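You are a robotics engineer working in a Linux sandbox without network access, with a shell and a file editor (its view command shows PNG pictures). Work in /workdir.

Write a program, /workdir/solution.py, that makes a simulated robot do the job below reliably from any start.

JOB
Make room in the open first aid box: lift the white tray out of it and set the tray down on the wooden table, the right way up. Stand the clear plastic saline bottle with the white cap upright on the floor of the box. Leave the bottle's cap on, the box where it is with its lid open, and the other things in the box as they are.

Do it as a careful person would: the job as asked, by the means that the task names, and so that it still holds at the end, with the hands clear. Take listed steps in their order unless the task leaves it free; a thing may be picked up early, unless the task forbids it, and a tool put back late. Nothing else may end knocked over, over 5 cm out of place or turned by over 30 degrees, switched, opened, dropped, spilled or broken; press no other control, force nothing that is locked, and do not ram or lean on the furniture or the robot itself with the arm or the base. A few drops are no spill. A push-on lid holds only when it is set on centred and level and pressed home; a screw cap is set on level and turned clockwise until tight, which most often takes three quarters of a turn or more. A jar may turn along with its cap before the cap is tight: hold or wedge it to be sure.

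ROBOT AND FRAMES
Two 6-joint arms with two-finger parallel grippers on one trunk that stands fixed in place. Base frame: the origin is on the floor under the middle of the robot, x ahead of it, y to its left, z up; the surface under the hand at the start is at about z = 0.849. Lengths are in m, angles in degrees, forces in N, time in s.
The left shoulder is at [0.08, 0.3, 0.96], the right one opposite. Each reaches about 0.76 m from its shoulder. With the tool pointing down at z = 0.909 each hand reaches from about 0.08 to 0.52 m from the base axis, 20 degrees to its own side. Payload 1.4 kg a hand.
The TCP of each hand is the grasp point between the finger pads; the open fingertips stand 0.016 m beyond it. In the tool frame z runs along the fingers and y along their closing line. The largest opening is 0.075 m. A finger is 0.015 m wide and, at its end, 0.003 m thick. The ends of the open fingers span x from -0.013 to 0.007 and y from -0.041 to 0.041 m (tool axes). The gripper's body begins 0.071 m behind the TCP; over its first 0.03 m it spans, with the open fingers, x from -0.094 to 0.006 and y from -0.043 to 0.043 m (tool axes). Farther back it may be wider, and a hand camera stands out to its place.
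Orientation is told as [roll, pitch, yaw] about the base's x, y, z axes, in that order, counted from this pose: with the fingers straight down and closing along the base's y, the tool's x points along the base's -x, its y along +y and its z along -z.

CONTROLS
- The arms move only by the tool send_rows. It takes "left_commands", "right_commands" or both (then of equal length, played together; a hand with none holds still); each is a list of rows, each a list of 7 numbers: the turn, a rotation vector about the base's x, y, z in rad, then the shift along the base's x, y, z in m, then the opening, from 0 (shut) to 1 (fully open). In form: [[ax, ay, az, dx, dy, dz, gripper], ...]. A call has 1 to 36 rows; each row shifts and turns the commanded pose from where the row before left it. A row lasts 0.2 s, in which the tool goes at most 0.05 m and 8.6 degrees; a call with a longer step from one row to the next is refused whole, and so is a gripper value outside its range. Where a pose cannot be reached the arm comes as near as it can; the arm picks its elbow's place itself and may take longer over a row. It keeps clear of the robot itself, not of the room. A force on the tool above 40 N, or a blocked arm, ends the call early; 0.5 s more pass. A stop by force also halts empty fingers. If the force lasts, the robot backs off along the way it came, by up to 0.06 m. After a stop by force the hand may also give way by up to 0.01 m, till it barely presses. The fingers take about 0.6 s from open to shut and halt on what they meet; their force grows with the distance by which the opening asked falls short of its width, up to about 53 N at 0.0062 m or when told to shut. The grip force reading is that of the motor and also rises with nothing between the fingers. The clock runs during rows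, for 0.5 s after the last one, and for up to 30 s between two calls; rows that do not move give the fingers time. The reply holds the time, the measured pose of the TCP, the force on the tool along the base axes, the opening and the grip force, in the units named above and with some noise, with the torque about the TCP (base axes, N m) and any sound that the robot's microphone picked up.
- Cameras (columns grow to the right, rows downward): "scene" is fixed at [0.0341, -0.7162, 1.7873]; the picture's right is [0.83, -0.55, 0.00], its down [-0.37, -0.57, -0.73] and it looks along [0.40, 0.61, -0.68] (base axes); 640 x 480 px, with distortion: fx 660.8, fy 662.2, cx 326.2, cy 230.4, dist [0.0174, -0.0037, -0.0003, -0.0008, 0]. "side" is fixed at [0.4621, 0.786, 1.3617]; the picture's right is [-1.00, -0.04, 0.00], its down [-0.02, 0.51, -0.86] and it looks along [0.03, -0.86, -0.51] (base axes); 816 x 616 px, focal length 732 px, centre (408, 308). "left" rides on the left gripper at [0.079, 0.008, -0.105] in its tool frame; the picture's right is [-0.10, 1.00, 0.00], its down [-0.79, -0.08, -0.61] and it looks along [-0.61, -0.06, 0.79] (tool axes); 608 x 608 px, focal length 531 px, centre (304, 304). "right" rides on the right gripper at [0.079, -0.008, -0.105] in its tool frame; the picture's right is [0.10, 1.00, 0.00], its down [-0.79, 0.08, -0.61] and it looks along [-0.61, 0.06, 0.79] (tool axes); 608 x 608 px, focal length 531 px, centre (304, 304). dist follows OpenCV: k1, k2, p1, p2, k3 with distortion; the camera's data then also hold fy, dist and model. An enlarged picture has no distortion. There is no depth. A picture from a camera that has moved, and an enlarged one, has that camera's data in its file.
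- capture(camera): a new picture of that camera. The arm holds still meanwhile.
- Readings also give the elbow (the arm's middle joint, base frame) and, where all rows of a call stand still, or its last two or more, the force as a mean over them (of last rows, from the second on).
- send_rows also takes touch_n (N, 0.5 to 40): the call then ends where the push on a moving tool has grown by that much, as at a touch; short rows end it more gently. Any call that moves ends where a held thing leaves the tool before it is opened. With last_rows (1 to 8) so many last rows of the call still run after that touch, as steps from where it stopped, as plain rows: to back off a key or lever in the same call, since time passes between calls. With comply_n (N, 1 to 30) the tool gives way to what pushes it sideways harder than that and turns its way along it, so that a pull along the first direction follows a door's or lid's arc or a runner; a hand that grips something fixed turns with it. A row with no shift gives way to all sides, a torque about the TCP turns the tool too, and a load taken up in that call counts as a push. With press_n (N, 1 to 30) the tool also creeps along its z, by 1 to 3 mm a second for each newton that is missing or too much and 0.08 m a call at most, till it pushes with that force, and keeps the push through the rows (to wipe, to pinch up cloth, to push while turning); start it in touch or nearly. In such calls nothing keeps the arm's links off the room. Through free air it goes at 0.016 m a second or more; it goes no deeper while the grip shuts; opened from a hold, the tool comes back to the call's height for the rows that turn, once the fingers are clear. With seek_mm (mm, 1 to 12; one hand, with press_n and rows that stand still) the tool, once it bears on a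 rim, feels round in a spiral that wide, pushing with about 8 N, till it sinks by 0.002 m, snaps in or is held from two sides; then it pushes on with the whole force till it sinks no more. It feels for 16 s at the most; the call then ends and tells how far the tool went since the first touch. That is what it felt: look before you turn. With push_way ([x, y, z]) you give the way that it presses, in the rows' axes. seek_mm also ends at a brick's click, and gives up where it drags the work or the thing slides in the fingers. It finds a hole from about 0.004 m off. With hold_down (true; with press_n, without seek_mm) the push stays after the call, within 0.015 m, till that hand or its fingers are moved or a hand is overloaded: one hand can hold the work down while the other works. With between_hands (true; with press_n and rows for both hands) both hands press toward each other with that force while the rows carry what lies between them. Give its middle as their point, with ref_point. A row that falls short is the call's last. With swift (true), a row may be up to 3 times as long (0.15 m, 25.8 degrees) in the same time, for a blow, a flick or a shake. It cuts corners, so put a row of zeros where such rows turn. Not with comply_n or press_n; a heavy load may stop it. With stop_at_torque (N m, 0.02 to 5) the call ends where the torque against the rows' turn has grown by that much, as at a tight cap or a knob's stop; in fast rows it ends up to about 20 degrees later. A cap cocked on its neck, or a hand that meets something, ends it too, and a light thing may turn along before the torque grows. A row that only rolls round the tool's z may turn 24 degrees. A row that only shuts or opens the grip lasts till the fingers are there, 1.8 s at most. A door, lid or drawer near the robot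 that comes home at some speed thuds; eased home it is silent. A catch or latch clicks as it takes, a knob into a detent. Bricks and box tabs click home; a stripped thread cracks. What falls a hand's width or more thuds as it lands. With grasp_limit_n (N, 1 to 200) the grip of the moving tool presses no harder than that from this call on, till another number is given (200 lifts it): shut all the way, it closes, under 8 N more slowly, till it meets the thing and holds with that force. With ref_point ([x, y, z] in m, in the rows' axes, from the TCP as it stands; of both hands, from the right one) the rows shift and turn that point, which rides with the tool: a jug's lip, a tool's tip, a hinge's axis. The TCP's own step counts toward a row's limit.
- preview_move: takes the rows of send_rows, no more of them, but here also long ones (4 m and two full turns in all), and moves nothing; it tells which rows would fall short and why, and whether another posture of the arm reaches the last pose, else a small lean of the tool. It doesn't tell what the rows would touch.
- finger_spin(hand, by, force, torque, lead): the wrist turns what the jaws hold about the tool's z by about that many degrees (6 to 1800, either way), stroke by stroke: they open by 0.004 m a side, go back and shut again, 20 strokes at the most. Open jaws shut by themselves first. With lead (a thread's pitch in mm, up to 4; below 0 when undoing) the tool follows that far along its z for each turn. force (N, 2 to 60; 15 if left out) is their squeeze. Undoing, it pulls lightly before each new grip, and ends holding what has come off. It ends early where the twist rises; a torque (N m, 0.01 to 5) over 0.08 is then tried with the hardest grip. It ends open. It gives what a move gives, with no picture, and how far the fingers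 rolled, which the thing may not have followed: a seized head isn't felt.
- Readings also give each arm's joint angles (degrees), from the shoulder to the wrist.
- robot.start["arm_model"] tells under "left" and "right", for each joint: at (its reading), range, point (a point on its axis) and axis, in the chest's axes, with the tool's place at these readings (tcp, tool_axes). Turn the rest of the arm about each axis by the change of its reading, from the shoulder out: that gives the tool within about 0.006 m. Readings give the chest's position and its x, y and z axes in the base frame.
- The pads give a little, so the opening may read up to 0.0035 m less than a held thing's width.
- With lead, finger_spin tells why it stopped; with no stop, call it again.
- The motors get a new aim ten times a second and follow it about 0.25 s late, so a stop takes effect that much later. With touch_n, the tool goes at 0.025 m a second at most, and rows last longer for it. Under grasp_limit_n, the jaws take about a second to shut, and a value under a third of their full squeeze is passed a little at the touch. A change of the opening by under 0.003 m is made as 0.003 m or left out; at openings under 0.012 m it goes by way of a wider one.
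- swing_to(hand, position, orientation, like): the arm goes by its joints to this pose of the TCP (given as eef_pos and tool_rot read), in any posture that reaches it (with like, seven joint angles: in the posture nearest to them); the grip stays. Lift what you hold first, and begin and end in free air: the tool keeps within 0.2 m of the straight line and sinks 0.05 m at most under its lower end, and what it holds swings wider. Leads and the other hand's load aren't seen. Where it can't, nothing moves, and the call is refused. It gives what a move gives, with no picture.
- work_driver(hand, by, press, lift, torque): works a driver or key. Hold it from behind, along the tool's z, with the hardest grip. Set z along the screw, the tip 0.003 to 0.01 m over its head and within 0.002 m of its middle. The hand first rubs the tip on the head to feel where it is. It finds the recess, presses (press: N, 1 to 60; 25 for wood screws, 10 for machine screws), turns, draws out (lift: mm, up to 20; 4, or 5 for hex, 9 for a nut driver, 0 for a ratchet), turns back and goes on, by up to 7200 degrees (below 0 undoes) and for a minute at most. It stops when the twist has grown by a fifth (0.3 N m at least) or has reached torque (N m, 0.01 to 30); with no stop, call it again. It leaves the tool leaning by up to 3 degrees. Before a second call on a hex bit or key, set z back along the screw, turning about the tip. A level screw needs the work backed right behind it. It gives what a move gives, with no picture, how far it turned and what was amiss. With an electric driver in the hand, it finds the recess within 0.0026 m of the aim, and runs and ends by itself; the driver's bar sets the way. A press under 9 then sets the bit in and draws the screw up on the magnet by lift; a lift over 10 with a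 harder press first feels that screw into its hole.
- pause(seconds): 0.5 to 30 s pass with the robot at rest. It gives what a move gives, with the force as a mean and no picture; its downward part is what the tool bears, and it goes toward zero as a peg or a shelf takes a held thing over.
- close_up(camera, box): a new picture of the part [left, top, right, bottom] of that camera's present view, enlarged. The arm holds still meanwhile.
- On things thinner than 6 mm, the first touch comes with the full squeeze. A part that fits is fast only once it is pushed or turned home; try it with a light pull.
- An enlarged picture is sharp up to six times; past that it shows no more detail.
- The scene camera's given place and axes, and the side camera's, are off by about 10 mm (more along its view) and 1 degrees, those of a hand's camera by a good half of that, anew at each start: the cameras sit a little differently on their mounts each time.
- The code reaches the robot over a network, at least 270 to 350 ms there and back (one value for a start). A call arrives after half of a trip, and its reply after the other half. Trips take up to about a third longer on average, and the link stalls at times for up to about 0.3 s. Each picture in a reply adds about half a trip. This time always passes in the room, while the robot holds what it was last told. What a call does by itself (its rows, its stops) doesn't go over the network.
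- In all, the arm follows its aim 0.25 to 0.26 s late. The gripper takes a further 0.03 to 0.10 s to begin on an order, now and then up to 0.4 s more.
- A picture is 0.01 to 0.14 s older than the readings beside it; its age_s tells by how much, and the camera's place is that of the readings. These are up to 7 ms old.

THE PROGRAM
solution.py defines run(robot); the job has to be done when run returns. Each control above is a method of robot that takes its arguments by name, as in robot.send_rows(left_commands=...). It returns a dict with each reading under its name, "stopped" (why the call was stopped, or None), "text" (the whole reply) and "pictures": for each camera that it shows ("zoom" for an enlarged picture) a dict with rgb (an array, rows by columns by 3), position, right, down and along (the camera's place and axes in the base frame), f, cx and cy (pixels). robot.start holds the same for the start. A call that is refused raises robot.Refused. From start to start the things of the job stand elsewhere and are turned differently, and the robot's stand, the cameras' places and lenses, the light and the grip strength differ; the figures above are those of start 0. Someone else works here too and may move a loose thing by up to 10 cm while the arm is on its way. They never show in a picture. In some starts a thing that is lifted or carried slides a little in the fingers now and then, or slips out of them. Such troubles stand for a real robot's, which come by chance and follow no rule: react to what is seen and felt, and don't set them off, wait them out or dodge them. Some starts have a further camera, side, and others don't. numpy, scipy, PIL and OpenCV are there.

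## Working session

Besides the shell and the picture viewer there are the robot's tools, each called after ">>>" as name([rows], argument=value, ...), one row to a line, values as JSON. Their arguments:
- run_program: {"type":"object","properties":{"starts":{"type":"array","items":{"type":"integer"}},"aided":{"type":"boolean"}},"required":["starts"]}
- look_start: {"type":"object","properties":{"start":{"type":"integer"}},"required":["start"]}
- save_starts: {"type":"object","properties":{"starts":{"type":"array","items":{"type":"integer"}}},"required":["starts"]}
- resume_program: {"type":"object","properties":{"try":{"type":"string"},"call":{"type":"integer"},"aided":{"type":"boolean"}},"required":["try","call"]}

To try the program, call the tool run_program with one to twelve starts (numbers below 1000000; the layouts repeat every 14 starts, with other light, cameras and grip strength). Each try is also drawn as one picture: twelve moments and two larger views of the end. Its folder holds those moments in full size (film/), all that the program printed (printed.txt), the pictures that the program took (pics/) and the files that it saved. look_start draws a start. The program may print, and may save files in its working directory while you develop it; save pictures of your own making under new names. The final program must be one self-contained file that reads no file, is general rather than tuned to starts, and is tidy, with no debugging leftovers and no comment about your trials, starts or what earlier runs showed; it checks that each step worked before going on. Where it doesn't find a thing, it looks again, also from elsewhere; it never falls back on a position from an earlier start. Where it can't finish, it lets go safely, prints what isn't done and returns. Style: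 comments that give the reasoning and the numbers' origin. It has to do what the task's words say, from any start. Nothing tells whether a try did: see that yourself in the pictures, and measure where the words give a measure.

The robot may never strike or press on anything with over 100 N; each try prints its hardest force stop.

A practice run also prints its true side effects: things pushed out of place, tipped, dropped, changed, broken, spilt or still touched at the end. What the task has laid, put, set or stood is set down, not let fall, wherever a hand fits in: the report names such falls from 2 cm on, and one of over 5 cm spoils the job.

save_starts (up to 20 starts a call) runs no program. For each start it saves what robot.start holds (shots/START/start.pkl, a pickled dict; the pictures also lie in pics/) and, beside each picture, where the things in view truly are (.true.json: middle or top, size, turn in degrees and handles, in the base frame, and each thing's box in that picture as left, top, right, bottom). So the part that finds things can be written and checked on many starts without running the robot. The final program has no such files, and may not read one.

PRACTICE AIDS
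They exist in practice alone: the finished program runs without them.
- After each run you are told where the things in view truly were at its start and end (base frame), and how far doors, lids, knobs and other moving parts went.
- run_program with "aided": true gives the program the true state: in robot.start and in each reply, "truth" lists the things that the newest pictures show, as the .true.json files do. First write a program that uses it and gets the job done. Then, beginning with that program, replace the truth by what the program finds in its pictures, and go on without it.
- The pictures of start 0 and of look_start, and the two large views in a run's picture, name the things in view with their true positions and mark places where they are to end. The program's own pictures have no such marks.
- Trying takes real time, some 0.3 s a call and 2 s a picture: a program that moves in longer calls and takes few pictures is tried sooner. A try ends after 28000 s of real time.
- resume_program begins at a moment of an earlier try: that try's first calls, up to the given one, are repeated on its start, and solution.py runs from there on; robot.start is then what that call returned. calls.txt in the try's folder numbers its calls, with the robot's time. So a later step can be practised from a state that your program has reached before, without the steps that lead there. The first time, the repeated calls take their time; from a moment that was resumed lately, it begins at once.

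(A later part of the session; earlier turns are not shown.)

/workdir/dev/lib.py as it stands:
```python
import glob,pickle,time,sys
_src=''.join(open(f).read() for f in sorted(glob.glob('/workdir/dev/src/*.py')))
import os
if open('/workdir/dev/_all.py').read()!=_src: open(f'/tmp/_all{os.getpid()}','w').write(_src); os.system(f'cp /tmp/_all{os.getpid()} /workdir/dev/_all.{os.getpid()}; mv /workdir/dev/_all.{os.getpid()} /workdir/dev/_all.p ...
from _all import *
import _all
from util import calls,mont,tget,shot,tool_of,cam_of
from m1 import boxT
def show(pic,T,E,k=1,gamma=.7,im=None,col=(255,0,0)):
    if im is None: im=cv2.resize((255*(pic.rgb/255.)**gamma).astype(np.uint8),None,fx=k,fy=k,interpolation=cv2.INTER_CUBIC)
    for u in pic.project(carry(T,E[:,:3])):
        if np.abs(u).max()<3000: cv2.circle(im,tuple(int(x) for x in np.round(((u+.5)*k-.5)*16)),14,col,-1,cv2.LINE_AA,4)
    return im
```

```bash
cd /workdir/runs; grep -v "miss\|route" 009_start2/log.txt | sed -n '/PLAN/,$p' | cut -c1-210 | head -70
```

```text
PLAN tray places=229 None 0.5s errors [-0.3 -1.  -0.5  0.2 -0.8  0.7] [-0.4  0.5  0.2  1.5 -1.1 -0. ]
[29] send_rows travel right n=4 t=90.3 F=[0.4, -0.6, 2.7] gap=0.075 gf=0.1 
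[30] send_rows travel left n=26 t=96.7 F=[-3.0, -1.6, -2.0] gap=0.075 gf=0.1 
[31] capture view_with<view left
[32] send_rows travel left n=8 t=99.9 F=[2.6, -0.4, 2.3] gap=0.075 gf=0.0 
[33] capture view_with<view left
[34] send_rows travel left n=12 t=103.8 F=[0.9, 1.6, -0.9] gap=0.075 gf=0.1 
[35] capture view_with<view left
[36] send_rows travel left n=36 t=112.5 F=[0.6, -0.5, 2.9] gap=0.075 gf=0.0 
[37] send_rows travel left n=1 t=113.5 F=[-0.1, 0.2, 2.2] gap=0.075 gf=0.0 
[38] send_rows travel right n=34 t=121.4 F=[-1.7, -1.8, -1.2] gap=0.075 gf=0.0 
[39] capture view_with<view right
[40] send_rows travel right n=34 t=129.7 F=[1.0, 0.4, 2.1] gap=0.075 gf=0.2 
[41] capture glance_at_table<survey_table scene
[42] capture glance_at_table<survey_table side
PLAN tray places=763 ('left', 44, 'table', array([570., 415.,   0.]), 10, 0.157) 0.9s errors [-0.3 -1.  -0.5  0.2 -0.8  0.7] [-0.4  0.5  0.2  1.5 -1.1 -0. ]
[43] send_rows fingers<pick<step<run left n=4 t=133.9 F=[-1.2, 1.3, 1.1] gap=0.0283 gf=0.1 
[44] send_rows travel left n=11 t=137.0 F=[-2.9, 2.0, -0.6] gap=0.0283 gf=0.1 
[45] capture look<pick left
   sight#12 left box@table True q=0.46 rel [ 0.8 -0.2 -0.2  1.5  2.6  1.1] now [479.4 162.3 852.7] yaw 1.1 tilt 0.1
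   sight#13 left tray@box True q=0.35 rel [-0.   0.6 -0.6  2.6  1.5  0. ] now [480.9 228.6 945.4] yaw 0.8 tilt 0.5
[46] send_rows straight left n=4 t=139.9 F=[4.2, -0.6, 0.3] gap=0.0283 gf=0.1 
[47] send_rows straight left n=6 t=142.0 F=[3.2, 0.2, 2.3] gap=0.0283 gf=0.1 
[48] capture look<pick left
   sight#14 left tray@box True q=0.28 rel [-0.  -0.1 -0.   0.4 -0.1  0.6] now [481.  228.6 945.5] yaw 0.8 tilt 0.4
[49] send_rows straight left n=6 t=145.2 F=[-1.1, 1.4, 2.2] gap=0.0283 gf=0.0 
[50] send_rows straight left n=3 t=146.7 F=[-4.1, 1.9, -0.9] gap=0.0283 gf=0.0 
[51] send_rows straight left n=3 t=148.2 F=[-2.2, 1.1, -1.4] gap=0.0283 gf=0.1 
[52] send_rows straight left n=3 t=149.7 F=[-0.5, 1.4, -0.4] gap=0.0283 gf=0.1 
[53] capture look<pick left
   sight#15 left tray@box True q=0.33 rel [-0.1  0.2 -0.  -0.3 -0.2 -0.1] now [481.1 228.7 945.8] yaw 0.8 tilt 0.5
[54] send_rows straight left n=3 t=152.2 F=[0.5, 0.1, -2.2] gap=0.0283 gf=0.1 
[55] send_rows straight left n=3 t=153.7 F=[-0.6, 1.5, -2.7] gap=0.0283 gf=0.1 
[56] send_rows fingers<pick<step<run left n=4 t=156.8 F=[0.9, -0.2, 0.1] gap=0.0018 gf=24.6 
[57] send_rows straight left n=15 t=160.7 F=[-0.3, 0.7, -2.4] gap=0.0018 gf=24.9 
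[58] capture check_load<put_down left
   sight#16 left tray@left True q=0.56 rel [-0.3  0.8 -0.4  1.6 -0.7  0.6] now [ 481.1  221.6 1008.3] yaw 0.1 tilt 0.8 tcp [-30.7 -28.   27.3] lean 45
[59] close_up look<confirm scene
   sight#17 scene tray@left True q=0.49 rel [ 0.3 -0.2  0.6 -0.  -1.  -0.3] now [ 481.3  221.  1008.1] yaw 0.6 tilt 0.6 tcp [-30.9 -27.1  27.5] lean 45
[60] close_up look<confirm side
   sight#18 side tray@left True q=0.53 rel [-0.5 -0.4 -0.5  0.6  1.2  0.4] now [ 481.6  221.1 1008.5] yaw 0.2 tilt 0.5 tcp [-30.8 -28.   27.6] lean 45
[61] send_rows travel left n=22 t=169.8 F=[-5.5, -0.6, -2.0] gap=0.0018 gf=24.8 
[62] close_up look<confirm scene
   sight#19 scene box@table True q=0.60 rel [-0.   0.  -0.   0.   0.8 -0.4] now [482.1 162.8 853.8] yaw 0.8 tilt 0.0
[63] close_up look<confirm side
   sight#20 side box@table True q=0.56 rel [ 0.1 -0.   0.1 -0.3 -0.1 -0.3] now [482.1 163.  853.9] yaw 0.9 tilt 0.1
[64] close_up look<confirm scene
   sight#21 scene bottle@table True q=0.52 rel [-0.   0.  -0.2 -0.1 -0.   0.1] now [405.9 -20.8 853.7] yaw 0.1 tilt 0.1
[65] close_up look<confirm side
   sight#22 side bottle@table True q=0.59 rel [ 0.   0.   0.1  0.1  0.  -0.1] now [405.9 -20.8 853.6] yaw 0.1 tilt 0.1
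[66] capture glance_at_table<check_place scene
[67] capture glance_at_table<check_place side
PRINT Trouble: the place for the tray is taken.
[68] send_rows rise left n=3 t=177.0 F=[-5.3, -0.8, -4.1] gap=0.0018 gf=25.1 
[69] send_rows rise right n=10 t=179.9 F=[-0.8, 0.2, -3.1] gap=0.075 gf=0.1 
[70] send_rows travel right n=6 t=182.0 F=[0.5, 0.6, 2.8] gap=0.075 gf=0.1 
[71] close_up look<confirm scene
   sight#23 scene box@table True q=0.60 rel [-0.   0.  -0.   0.   0.4 -0.2] now [482.1 163.  853.9] yaw 0.8 tilt 0.0
[72] close_up look<confirm side
   sight#24 side box@table True q=0.56 rel [ 0.  -0.   0.  -0.2 -0.1 -0.1] now [482.1 163.  853.9] yaw 0.9 tilt 0.1
[73] close_up look<confirm scene
   sight#25 scene bottle@table True q=0.52 rel [-0.   0.  -0.1 -0.  -0.   0. ] now [405.8 -21.  853.6] yaw 0.0 tilt 0.1
[74] close_up look<confirm side
   sight#26 side bottle@table True q=0.60 rel [-0.  0.  0.  0.  0. -0.] now [405.8 -21.  853.6] yaw 0.1 tilt 0.1
[75] capture check_load<put_down left
   sight#27 left tray@left True q=0.51 rel [ 0.   0.1  0.   0.2 -0.1  0.1] now [ 567.8  415.3 1022.9] yaw 10.0 tilt 0.3 tcp [-31.  -27.9  27.4] lean 45
[76] close_up look<confirm scene
   sight#28 scene tray@left True q=0.47 rel [ 0.1 -0.1 -0.1 -0.7 -0.5 -0.4] now [ 567.4  415.2 1023.1] yaw 9.9 tilt 0.4 tcp [-31.  -27.8  27.5] lean 45
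[77] capture look<confirm side
   sight#29 side tray@left True q=0.52 rel [ 0.1  0.1  0.2  0.9  2.4 -1.7] now [ 569.4  416.7 1020.9] yaw 10.1 tilt 0.5 tcp [-31.  -27.9  27.5] lean 45
```

```bash
cd /workdir/runs; grep -v "miss\|route" 009_start8/log.txt | sed -n '/PLAN/,$p' | cut -c1-210 | head -40
```

```text
PLAN tray places=114 ('left', 44, 'table', array([410., -90.,   0.]), -80, 0.06) 0.3s errors [-0.   0.   0.  -0.2  0.6  1. ] [-0.3 -0.   0.   1.3 -0.3 -2.9]
[29] send_rows fingers<pick<step<run left n=4 t=89.4 F=[-0.7, -1.0, -0.4] gap=0.0287 gf=0.0 
[30] send_rows travel left n=13 t=92.8 F=[-3.7, 2.1, -1.3] gap=0.0287 gf=0.2 
[31] capture look<pick left
   sight#11 left box@table True q=0.51 rel [-0.2  1.2 -0.2 -1.9 -0.6 -0.7] now [537.8 135.3 845.9] yaw -5.5 tilt 0.0
   sight#12 left tray@box True q=0.23 rel [-0.1 -0.3 -0.2  0.1  0.9 -0. ] now [543.6 201.3 937.6] yaw -5.5 tilt 0.2
[32] send_rows straight left n=6 t=96.1 F=[0.0, -0.2, 2.8] gap=0.0287 gf=0.0 
[33] capture look<pick left
   sight#13 left tray@box True q=0.28 rel [ 0.1 -0.1  0.1  0.   2.  -0.6] now [543.2 202.1 937.5] yaw -5.4 tilt 0.2
[34] send_rows straight left n=6 t=99.1 F=[-1.0, -1.1, 2.4] gap=0.0287 gf=0.1 
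[35] capture look<pick left
   sight#14 left tray@box True q=0.41 rel [ 0.1  0.   0.2 -0.2  1.  -0.9] now [543.  202.2 937.4] yaw -5.4 tilt 0.1
[36] send_rows fingers<pick<step<run left n=4 t=102.7 F=[-1.4, -0.8, 1.3] gap=0.002 gf=22.8 
[37] send_rows straight left n=15 t=106.5 F=[-0.3, 0.0, -2.5] gap=0.0017 gf=20.7 
[38] capture check_load<put_down left
   sight#15 left box@table True q=0.45 rel [-0.  -0.1 -0.2  0.8 -0.5  0.9] now [537.3 136.8 845.3] yaw -5.5 tilt 0.0
   sight#16 left tray@left True q=0.25 rel [-0.8  0.2 -0.1  2.2 -0.4 10.9] now [ 545.6  196.1 1002. ] yaw -5.6 tilt 1.3 tcp [-32.3 -25.5  11.6] lean 44
[39] close_up look<confirm scene
   sight#17 scene tray@left False q=0.06 rel [ 0. -0.  0.  0. -0.  0.] now [ 545.6  196.1 1002. ] yaw -5.6 tilt 1.3 tcp [-32.3 -25.5  11.6] lean 44
[40] close_up look<confirm side
   sight#18 side tray@left False q=0.03 rel [0. 0. 0. 0. 0. 0.] now [ 545.6  196.1 1002. ] yaw -5.6 tilt 1.3 tcp [-32.3 -25.5  11.6] lean 44
PRINT Trouble: no place for the tray is within reach.
[41] send_rows rise left n=4 t=111.5 F=[-0.9, 0.4, -3.5] gap=0.0017 gf=20.2 
[42] send_rows rise right n=8 t=114.0 F=[-0.4, 0.5, -3.8] gap=0.0749 gf=0.2 
[43] send_rows travel right n=5 t=115.8 F=[-0.3, 0.3, -0.8] gap=0.0749 gf=0.1 
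[44] close_up look<confirm scene
[45] close_up look<confirm side
   sight#19 side box@table True q=0.48 rel [-0.1 -0.1  0.  -0.2  0.9 -0.2] now [537.3 136.7 845.3] yaw -5.5 tilt 0.0
[46] close_up look<confirm scene
[47] close_up look<confirm side
   sight#20 side bottle@table True q=0.56 rel [-0.  -0.   0.   0.1 -0.3  0.2] now [ 443.2 -224.5  845. ] yaw -0.2 tilt 0.0
[48] capture check_load<put_down left
   sight#21 left box@table True q=0.36 rel [-0.1  0.1 -0.1 -0.6 -0.4 -0.1] now [537.3 136.8 845.4] yaw -5.5 tilt 0.0
   sight#22 left tray@left True q=0.28 rel [ 0.  -0.1  0.   0.6  0.1  0.2] now [ 545.8  196.8 1020.9] yaw -5.6 tilt 1.1 tcp [-32.8 -25.7  11.4] lean 44
[49] close_up look<confirm scene
   sight#23 scene tray@left False q=0.02 rel [ 0.  0.  0.  0. -0.  0.] now [ 545.8  196.8 1020.9] yaw -5.6 tilt 1.1 tcp [-32.8 -25.7  11.4] lean 44
[50] close_up look<confirm side
   sight#24 side tray@left False q=0.02 rel [ 0.  0.  0.  0. -0.  0.] now [ 545.8  196.8 1020.9] yaw -5.6 tilt 1.1 tcp [-32.8 -25.7  11.4] lean 44
PRINT Trouble: no place for the tray is within reach.
[51] send_rows rise right n=9 t=125.4 F=[-0.1, -0.3, -3.1] gap=0.0749 gf=0.0 
```

```bash
cd /workdir/dev; export OMP_NUM_THREADS=1 OPENBLAS_NUM_THREADS=1; python3 sv.py 009_start8 14 16 17 18; cp ../tmp/a.png ../tmp/b.png; python3 pm.py 009_start2; cp ../tmp/a.png ../tmp/c.png; python3 sv.py 009_start2 c41 c42 c66 c67
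```

```text
(no output)
```

View /workdir/tmp/b.png

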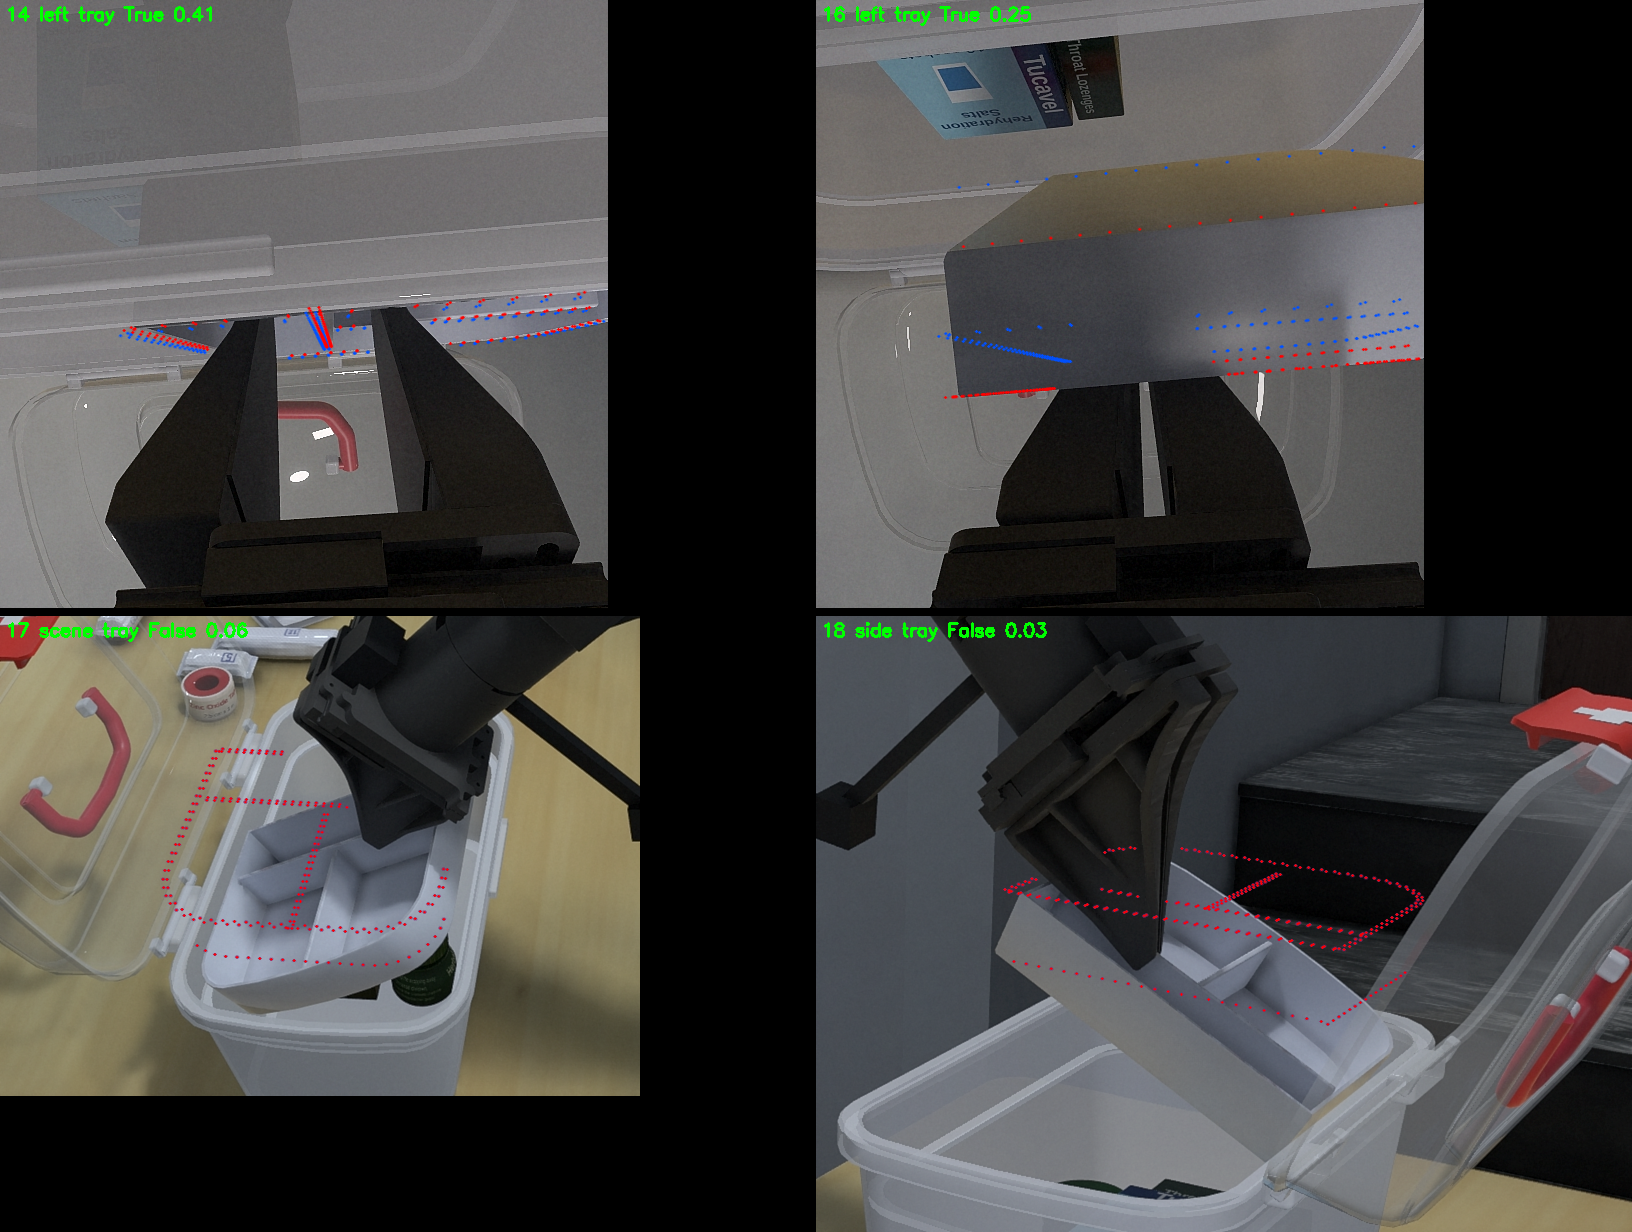

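View /workdir/tmp/a.png

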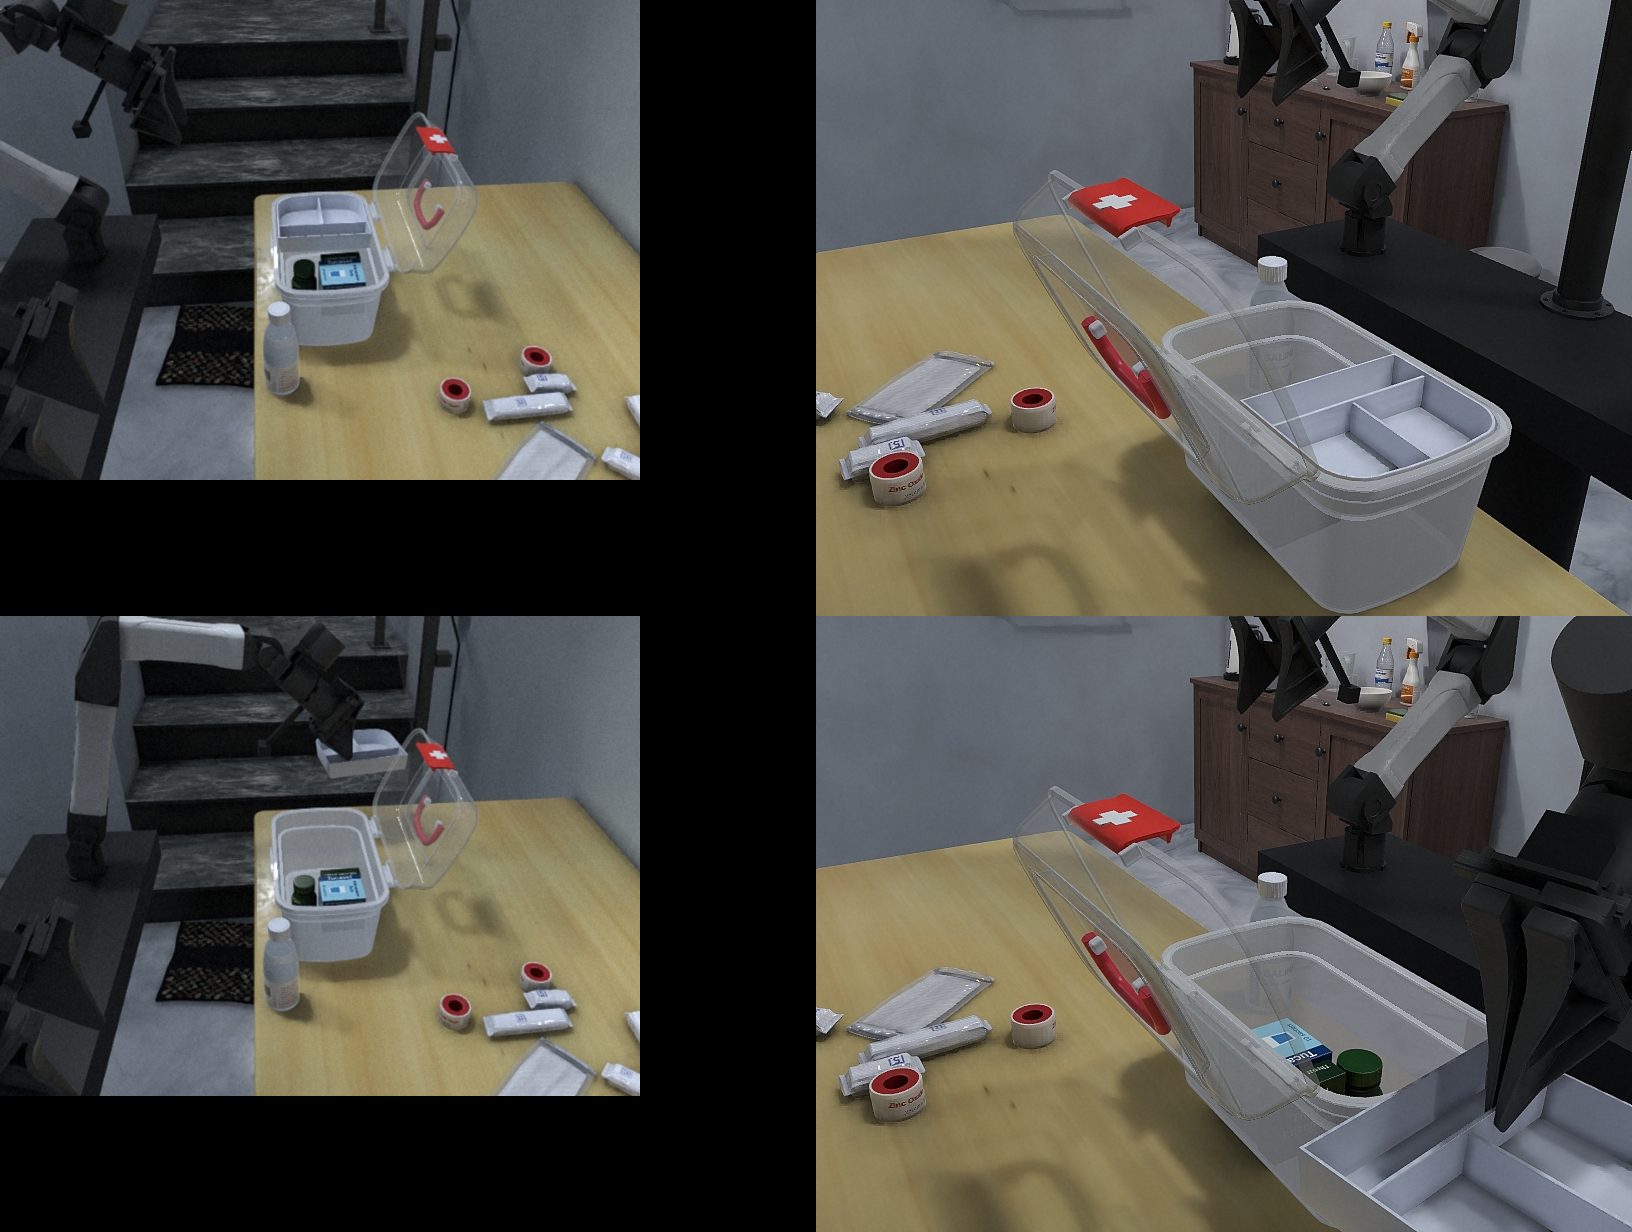

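```bash
cd /workdir/runs; for r in 009_start12 009_start13; do grep -v "miss\|route" $r/log.txt | grep -B3 -A22 "STOP" | cut -c1-170 | head -32; echo; done; grep -h "gf=" 009_start*/log.txt | grep -c . ; for r in 009_start{3,4,5,9,10,11}; do echo $r; grep "tcp" $r/log.txt | grep -v "scene\|side" | sed 's/.*\(tray\|bottle\)@.*tcp/\1/' | tr '\n' ' '; echo; done
```

```text
[56] capture look<pick left
   sight#14 left tray@box True q=0.29 rel [ 0.1 -0.  -0.   0.  -0.2  0.1] now [507.8  98.5 931.5] yaw -5.9 tilt 0.3
[57] send_rows fingers<pick<step<run left n=4 t=158.0 F=[0.5, -0.2, -0.1] gap=0.0018 gf=24.4 
[58] send_rows straight left n=15 t=161.6 F=[-1.3, -0.2, 1.0] gap=0.0 gf=43.8 STOP stopped in row 11 (left hand): the held thing left the tool; the commanded pose is now 
PRINT Trouble: stopped in row 11 (left hand): the held thing left the tool; the commanded pose is now the measured one.
[59] send_rows fingers<get_clear<step<run left n=4 t=163.5 F=[-0.3, 0.0, -0.3] gap=0.0201 gf=0.0 
[60] send_rows rise left n=3 t=165.0 F=[-1.2, 1.0, -1.9] gap=0.0201 gf=0.1 
[61] send_rows rise right n=7 t=167.3 F=[-0.4, 0.9, -3.3] gap=0.075 gf=0.1 
[62] send_rows travel left n=15 t=171.2 F=[0.5, -1.6, 2.5] gap=0.0201 gf=0.1 
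[63] send_rows travel right n=4 t=172.9 F=[0.9, 1.8, 2.5] gap=0.075 gf=0.0 
[64] close_up look<confirm scene
   sight#15 scene box@table True q=0.44 rel [ 0.1 -0.  -0.  -0.1  0.5  0. ] now [501.3  33.4 839.1] yaw -6.0 tilt 0.1
[65] close_up look<confirm side
   sight#16 side box@table True q=0.42 rel [-0.1  0.  -0.  -0.1  1.1 -0. ] now [501.3  33.5 839.3] yaw -6.0 tilt 0.1
[66] close_up locate<step scene
   adopt scene tray False [0.06, 0.05, 0.05, 0.05, 0.04, 0.04] 2.8s
[67] capture locate<step scene
   adopt scene tray False [0.21, 0.15, 0.1, 0.07, 0.05, 0.05] 0.9s
[68] close_up locate<step side
   adopt side tray False [0.04, 0.03, 0.02, 0.02, 0.02, 0.01] 3.0s
[69] capture locate<step side
   adopt side tray False [0.12, 0.11, 0.07, 0.07, 0.06, 0.06] 1.4s
[70] send_rows travel left n=33 t=202.9 F=[-2.7, 4.4, -3.4] gap=0.0201 gf=0.2 
[71] send_rows fingers<view_with<view<locate left n=4 t=205.4 F=[0.4, 0.5, 0.2] gap=0.0747 gf=0.1 
[72] capture view_with<view left
   sight#17 left box@table True q=0.47 rel [ 0.6 -0.1  0.3  0.3  5.7  0.5] now [501.9  33.6 838.8] yaw -6.1 tilt 0.1

[41] capture look<pick left
   sight#14 left tray@box True q=0.23 rel [ 0.2 -0.1 -0.1  0.2 -1.1 -0.6] now [579.9 211.8 944.2] yaw -5.3 tilt 0.6
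[42] send_rows fingers<pick<step<run left n=4 t=104.1 F=[1.0, 0.1, 0.2] gap=0.002 gf=25.7 
[43] send_rows straight left n=15 t=108.8 F=[0.6, 0.0, 0.5] gap=0.0 gf=45.6 STOP stopped in row 15 (left hand): the held thing left the tool; the commanded pose is now th
PRINT Trouble: stopped in row 15 (left hand): the held thing left the tool; the commanded pose is now the measured one.
[44] send_rows fingers<get_clear<step<run left n=4 t=110.9 F=[-0.4, -0.1, 0.4] gap=0.02 gf=0.0 
[45] send_rows rise right n=7 t=113.2 F=[-0.1, -0.5, -3.4] gap=0.075 gf=0.1 
[46] send_rows travel left n=14 t=116.9 F=[1.2, -2.3, 2.6] gap=0.02 gf=0.0 
[47] send_rows travel right n=6 t=119.0 F=[0.9, -1.5, 2.4] gap=0.075 gf=0.0 
[48] close_up look<confirm scene
   sight#15 scene box@table True q=0.56 rel [-0.   0.  -0.   0.1 -0.1 -0.2] now [574.  146.  851.4] yaw -5.3 tilt 0.1
[49] close_up look<confirm side
   sight#16 side box@table True q=0.37 rel [ 0.  -0.   0.1 -0.1 -0.   0. ] now [574.  146.1 851.5] yaw -5.2 tilt 0.1
[50] close_up locate<step scene
   adopt scene tray False [0.07, 0.06, 0.06, 0.05, 0.05, 0.04] 2.8s
[51] capture locate<step scene
   adopt scene tray False [0.28, 0.11, 0.08, 0.08, 0.08, 0.06] 1.3s
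[52] close_up locate<step side
   adopt side tray False [0.07, 0.06, 0.06, 0.05, 0.05, 0.05] 2.9s
[53] capture locate<step side
   adopt side tray False [0.26, 0.17, 0.16, 0.13, 0.09, 0.07] 1.2s
[54] send_rows travel left n=29 t=149.0 F=[-3.4, 0.0, -1.2] gap=0.02 gf=0.0 
[55] send_rows fingers<view_with<view<locate left n=4 t=151.0 F=[-7.5, 0.6, -3.0] gap=0.075 gf=0.1 
[56] capture view_with<view left
   sight#17 left box@table True q=0.40 rel [-0.1 -0.2 -0.4  0.6 -1.6  0.3] now [573.8 146.1 851.3] yaw -5.3 tilt 0.1
   adopt left tray False [0.09, 0.07, 0.07, 0.06, 0.05, 0.05] 2.3s

640
009_start3
tray [-30.3 -27.2  21.6] lean 48 tray [-30.6 -28.7  20.9] lean 47 tray [-31.9 -29.1  21. ] lean 48 tray [-32.  -29.1  20.9] lean 48 bottle [ -0.5   0.4 127.7] lean 69 bottle [ -0.4   0.5 127.8] lean 70 bottle [ -0.5   0.7 127.6] lean 70 bottle [ -0.5   0.6 127.6] lean 70 
009_start4
tray [-28.9 -25.5  23.3] lean 44 tray [-30.1 -25.8  23.5] lean 44 tray [-30.1 -25.8  23.5] lean 44 tray [-37.1 -33.7  26.2] lean 55 tray [-37.1 -33.7  26.2] lean 55 tray [-26.5 -29.5  33. ] lean 54 tray [-26.5 -29.5  33. ] lean 54 tray [-26.2 -30.1  32.6] lean 55 tray [-26.2 -30.1  32.6] lean 55 tray [-26.6 -30.1  32.4] lean 55 tray [-26.6 -30.1  32.4] lean 55 bottle [ -1.2   0.7 127.4] lean 65 bottle [ -1.3   0.8 127.5] lean 65 bottle [ -1.3   1.2 127.5] lean 64 bottle [ -1.4   1.3 127.5] lean 64 
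009_start5
tray [-27.9 -26.4  21.6] lean 44 tray [-28.1 -26.3  21.7] lean 44 tray [-28.1 -26.   21.7] lean 44 tray [-28.  -26.2  21.7] lean 44 bottle [  0.3  -0.9 129. ] lean 51 bottle [  0.4  -1.1 129. ] lean 50 bottle [  0.6  -1.2 129. ] lean 50 bottle [  0.6  -1.3 128.9] lean 50 bottle [  0.6  -1.3 128.9] lean 50 
009_start9
tray [-42.3 -27.4  20.8] lean 48 tray [-42.3 -27.4  20.8] lean 48 tray [-41.9 -26.5  20.3] lean 48 tray [-41.6 -27.3  20.2] lean 49 tray [-41.4 -27.5  20.2] lean 49 bottle [  0.3  -0.3 128.8] lean 49 bottle [  0.3  -0.3 129. ] lean 49 bottle [  0.2  -0.5 129. ] lean 49 bottle [  0.3  -0.5 128.9] lean 49 bottle [  0.3  -0.5 128.9] lean 49 
009_start10
tray [-40.8 -26.   23.5] lean 24 tray [-41.1 -25.9  23.4] lean 24 tray [-40.9 -26.1  23.4] lean 24 tray [-40.8 -26.1  23.4] lean 25 bottle [ -0.4   0.7 128.3] lean 65 bottle [ -0.4   0.5 128.4] lean 65 bottle [ -0.1  -0.  128.4] lean 65 bottle [ -0.1  -0.1 128.3] lean 65 
009_start11
tray [-29.  -26.7  23.9] lean 20 tray [-29.3 -26.4  24.1] lean 20 tray [-29.3 -26.5  24.1] lean 20 tray [-29.2 -26.5  24. ] lean 20 bottle [  0.6   0.4 131.9] lean 51 bottle [  0.5   0.2 131.9] lean 50 bottle [  0.3   0.1 131.8] lean 50 bottle [  0.2   0.1 131.8] lean 50 bottle [  0.2   0.1 131.7] lean 50 
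```

```bash
cd /workdir/dev; export OMP_NUM_THREADS=1 OPENBLAS_NUM_THREADS=1; python3 sv.py 009_start12 c66 c68 c72; cp ../tmp/a.png ../tmp/b.png; python3 sv.py 009_start13 c50 c52 c56; python3 -c "
import cv2,numpy as np
a=cv2.imread('../tmp/a.png');b=cv2.imread('../tmp/b.png');cv2.imwrite('../tmp/a.png',cv2.resize(np.vstack([b,a]),None,fx=.7,fy=.7,interpolation=cv2.INTER_AREA))"; grep -v "route" ../runs/009_start4/log.txt | sed -n '/tray@left/,/tray@table/p' | grep -v "close_up\|capture\|box@\|bottle@" | cut -c1-200 | head -60; cat ../runs/009_start4/printed.txt
```

```text
   sight#16 left tray@left True q=0.37 rel [ 0.2  0.1  0.4 -1.9  0.4  0.1] now [ 541.4  186.2 1005.3] yaw 6.5 tilt 0.2 tcp [-28.9 -25.5  23.3] lean 44
   sight#17 scene tray@left True q=0.39 rel [-0.4 -0.2  0.8  1.9  2.2  0.2] now [ 542.5  188.1 1005.4] yaw 7.3 tilt 0.5 tcp [-30.1 -26.5  23.2] lean 44
   sight#18 side tray@left True q=0.53 rel [ 0.4  0.3 -0.2  0.7 -1.7 -0.7] now [ 542.9  187.7 1004.5] yaw 7.1 tilt 0.1 tcp [-30.  -25.8  23.5] lean 44
[57] send_rows travel left n=36 t=158.2 F=[-6.6, 4.6, -3.3] gap=0.0018 gf=23.7 
[58] send_rows travel left n=1 t=159.2 F=[-3.9, 2.9, -2.9] gap=0.0018 gf=23.9 
     miss [ 0.4  0.2  0.7  1.7  1.  -2. ] q [ 39.  27.  67.  50.  62. -32.] lead [ 0.2  0.5 -0.6  0.  -0.6 -0.9] at [ 411.1  -53.9 1026.6]
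   sight#23 left tray@left False q=0.17 rel [ 0.  0.  0. -0. -0.  0.] now [ 441.6  -78.1 1003.1] yaw -79.3 tilt 0.4 tcp [-30.1 -25.8  23.5] lean 44
   sight#24 left tray@left False q=0.21 rel [ 0.  0.  0. -0. -0.  0.] now [ 441.6  -78.1 1003.1] yaw -79.3 tilt 0.4 tcp [-30.1 -25.8  23.5] lean 44
   sight#25 scene tray@left True q=0.30 rel [  0.1  10.2   1.9 -14.5   6.3 -11.1] now [444.9 -62.7 992.3] yaw -77.4 tilt 10.7 tcp [-23.  -31.1  30.8] lean 54
   sight#26 side tray@left True q=0.56 rel [-0.2  0.1 -1.5 15.3  1.5  4.6] now [449.8 -77.7 993.9] yaw -78.9 tilt 10.7 tcp [-37.1 -33.7  26.2] lean 55
[68] send_rows straight left n=10 t=170.8 F=[4.0, -3.1, 1.3] gap=0.0018 gf=23.5 
     miss [ 0.6 -0.1 -0.2 -0.2 -0.1 -3.1] q [ 37.  17.  86.  32.  56. -30.] lead [-0.3 -0.9  0.4 -1.  -0.9  0.2] at [ 400.1  -49.4 1028.6]
[69] send_rows straight left n=14 t=174.4 F=[-1.2, 0.4, 1.0] gap=0.0018 gf=24.0 
     miss [-0.1 -0.2 -0.  -0.4 -0.3  0.8] q [ 37.  19. 100.  16.  55. -30.] lead [-0.3  0.5  0.2 -0.7 -0.8  0. ] at [399.9 -49.5 961. ]
   sight#27 left tray@left False q=0.15 rel [ 0.  0. -0.  0.  0.  0.] now [439.6 -80.3 934.9] yaw -80.0 tilt 0.2 tcp [-37.1 -33.7  26.2] lean 55
   sight#28 left tray@left False q=0.20 rel [ 0.  0. -0.  0.  0.  0.] now [439.6 -80.3 934.9] yaw -80.0 tilt 0.2 tcp [-37.1 -33.7  26.2] lean 55
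   sight#29 scene tray@left True q=0.44 rel [ -0.   -0.6  -0.  -11.   -4.3  -8.4] now [433.6 -70.3 926.3] yaw -80.1 tilt 0.7 tcp [-26.  -29.6  34.5] lean 54
   sight#30 side tray@left True q=0.58 rel [-0.8  0.7 -0.3  1.4 -0.7  1.2] now [432.8 -70.5 927. ] yaw -80.3 tilt 0.6 tcp [-26.5 -29.5  33. ] lean 54
[73] send_rows straight left n=4 t=179.2 F=[-2.3, 2.6, -1.1] gap=0.0018 gf=24.3 
     miss [-0.5  0.  -0.3  0.7 -0.1  1. ] q [ 37.  21.  96.  17.  56. -29.] lead [ 0.3  0.5 -0.7  0.3  0.3  0.1] at [407.  -59.1 967.9]
[74] send_rows straight left n=10 t=182.1 F=[0.8, 0.5, 0.9] gap=0.0018 gf=23.6 
     miss [ 0.  -0.1 -0.  -1.3 -0.1 -1. ] q [ 38.  23. 103.   8.  57. -29.] lead [ 0.   0.6 -0.2 -0.2 -0.   0.1] at [405.1 -59.1 920.9]
   sight#31 left tray@left False q=0.17 rel [-0.  0. -0. -0.  0.  0.] now [438.7 -80.1 888. ] yaw -80.0 tilt 0.1 tcp [-26.5 -29.5  33. ] lean 54
   sight#32 left tray@left False q=0.19 rel [-0.  0. -0. -0.  0.  0.] now [438.7 -80.1 888. ] yaw -80.0 tilt 0.1 tcp [-26.5 -29.5  33. ] lean 54
   sight#33 side tray@left True q=0.57 rel [0.2 0.2 0.2 0.6 2.7 1.5] now [440.6 -79.  890.2] yaw -79.9 tilt 0.4 tcp [-26.2 -30.1  32.6] lean 55
[78] send_rows straight left n=7 t=187.1 F=[0.5, 0.3, 0.8] gap=0.0018 gf=24.3 
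     miss [ 0.2 -0.   0.3 -0.3  0.9 -0.6] q [ 38.  26. 106.   2.  57. -29.] lead [ 0.1  0.7 -0.3 -0.3 -0.6 -0. ] at [405.5 -58.4 894. ]
   sight#34 left tray@left False q=0.19 rel [ 0. -0.  0.  0. -0. -0.] now [439.8 -78.8 861.3] yaw -79.8 tilt 0.2 tcp [-26.2 -30.1  32.6] lean 55
   sight#35 left tray@left False q=0.20 rel [ 0. -0.  0.  0. -0. -0.] now [439.8 -78.8 861.3] yaw -79.8 tilt 0.2 tcp [-26.2 -30.1  32.6] lean 55
   sight#36 side tray@left True q=0.59 rel [ 0.1 -0.   0.   1.4  0.7  1.2] now [440.2 -79.2 863. ] yaw -79.7 tilt 0.2 tcp [-26.6 -30.1  32.4] lean 55
[82] send_rows straight left n=12 t=193.1 F=[0.0, 0.7, 3.0] gap=0.0018 gf=23.8 
     miss [-0.7 -0.4 -0.2  1.5 -2.3  8.6] q [ 38.  27. 107.  -1.  56. -29.] lead [ 0.   1.4  0.6 -0.5 -0.2 -0.2] at [407.3 -61.3 885.7]
PRINT touch 0.006 [ 1.5 -2.3  2.6]
   sight#37 left tray@left False q=0.19 rel [ 0. -0.  0.  0.  0.  0.] now [441.7 -82.8 853.8] yaw -80.2 tilt 0.8 tcp [-26.6 -30.1  32.4] lean 55
   sight#38 left tray@left False q=0.19 rel [ 0. -0.  0.  0.  0.  0.] now [441.7 -82.8 853.8] yaw -80.2 tilt 0.8 tcp [-26.6 -30.1  32.4] lean 55
   sight#39 side tray@left True q=0.61 rel [-0.2 -0.  -0.   1.2 -0.3  0.5] now [441.1 -83.6 854.9] yaw -80.2 tilt 0.7 tcp [-27.  -29.8  32.4] lean 55
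[86] send_rows fingers<put_down<step<run left n=4 t=197.7 F=[1.0, -0.2, 2.8] gap=0.023 gf=0.0 
[87] send_rows rise left n=17 t=201.9 F=[-0.8, 0.2, -2.2] gap=0.023 gf=0.0 
     miss [-0.2  0.1 -0.3  0.1 -0.1 -0.8] q [ 37.  19.  79.  35.  56. -29.] lead [ 0.1 -0.3 -1.2  1.  -0.1 -0.1] at [ 406.3  -61.9 1052.7]
[88] send_rows rise right n=9 t=204.5 F=[-0.5, -0.4, -3.3] gap=0.075 gf=0.0 
     miss [ 0.7  1.2  0.4 -4.4  2.3 -2.4] q [ -1. -36.  87.  78.  86.  -1.] lead [-0.1  1.6 -6.4  1.2 -0.1  0.3] at [ 236.4 -291.3 1187.1]
[89] send_rows travel left n=20 t=209.4 F=[1.6, -3.8, 3.2] gap=0.023 gf=0.0 
     miss [ 0.1 -0.2 -0.  -2.4  0.   2.7] q [  0. -50. 119.  56.  90.  -0.] lead [-0.2 -0.1  0.4  0.3 -0.   0.1] at [ 256.9  299.9 1098.8]
[90] send_rows travel right n=6 t=211.4 F=[0.8, -3.0, 0.1] gap=0.075 gf=0.1 
     miss [ 0.3 -0.1  0.1 -1.   0.   5.8] q [ -1. -50. 118.  56.  89.  -0.] lead [ 0.5 -0.1 -4.  -0.1  0.7  0.5] at [ 258.3 -300.  1101.8]
   sight#42 scene tray@table True q=0.60 rel [-0.  -0.   0.6 -4.  -1.6  0.2] now [439.2 -82.3 851.1] yaw -79.6 tilt 0.0
touch 0.006 [ 1.5 -2.3  2.6]
touch 0.006 [ 0.9 -0.5 -1.5]
Done: the tray is on the table and the bottle stands in the box.
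calls 158 real 407s cpu 58s
```

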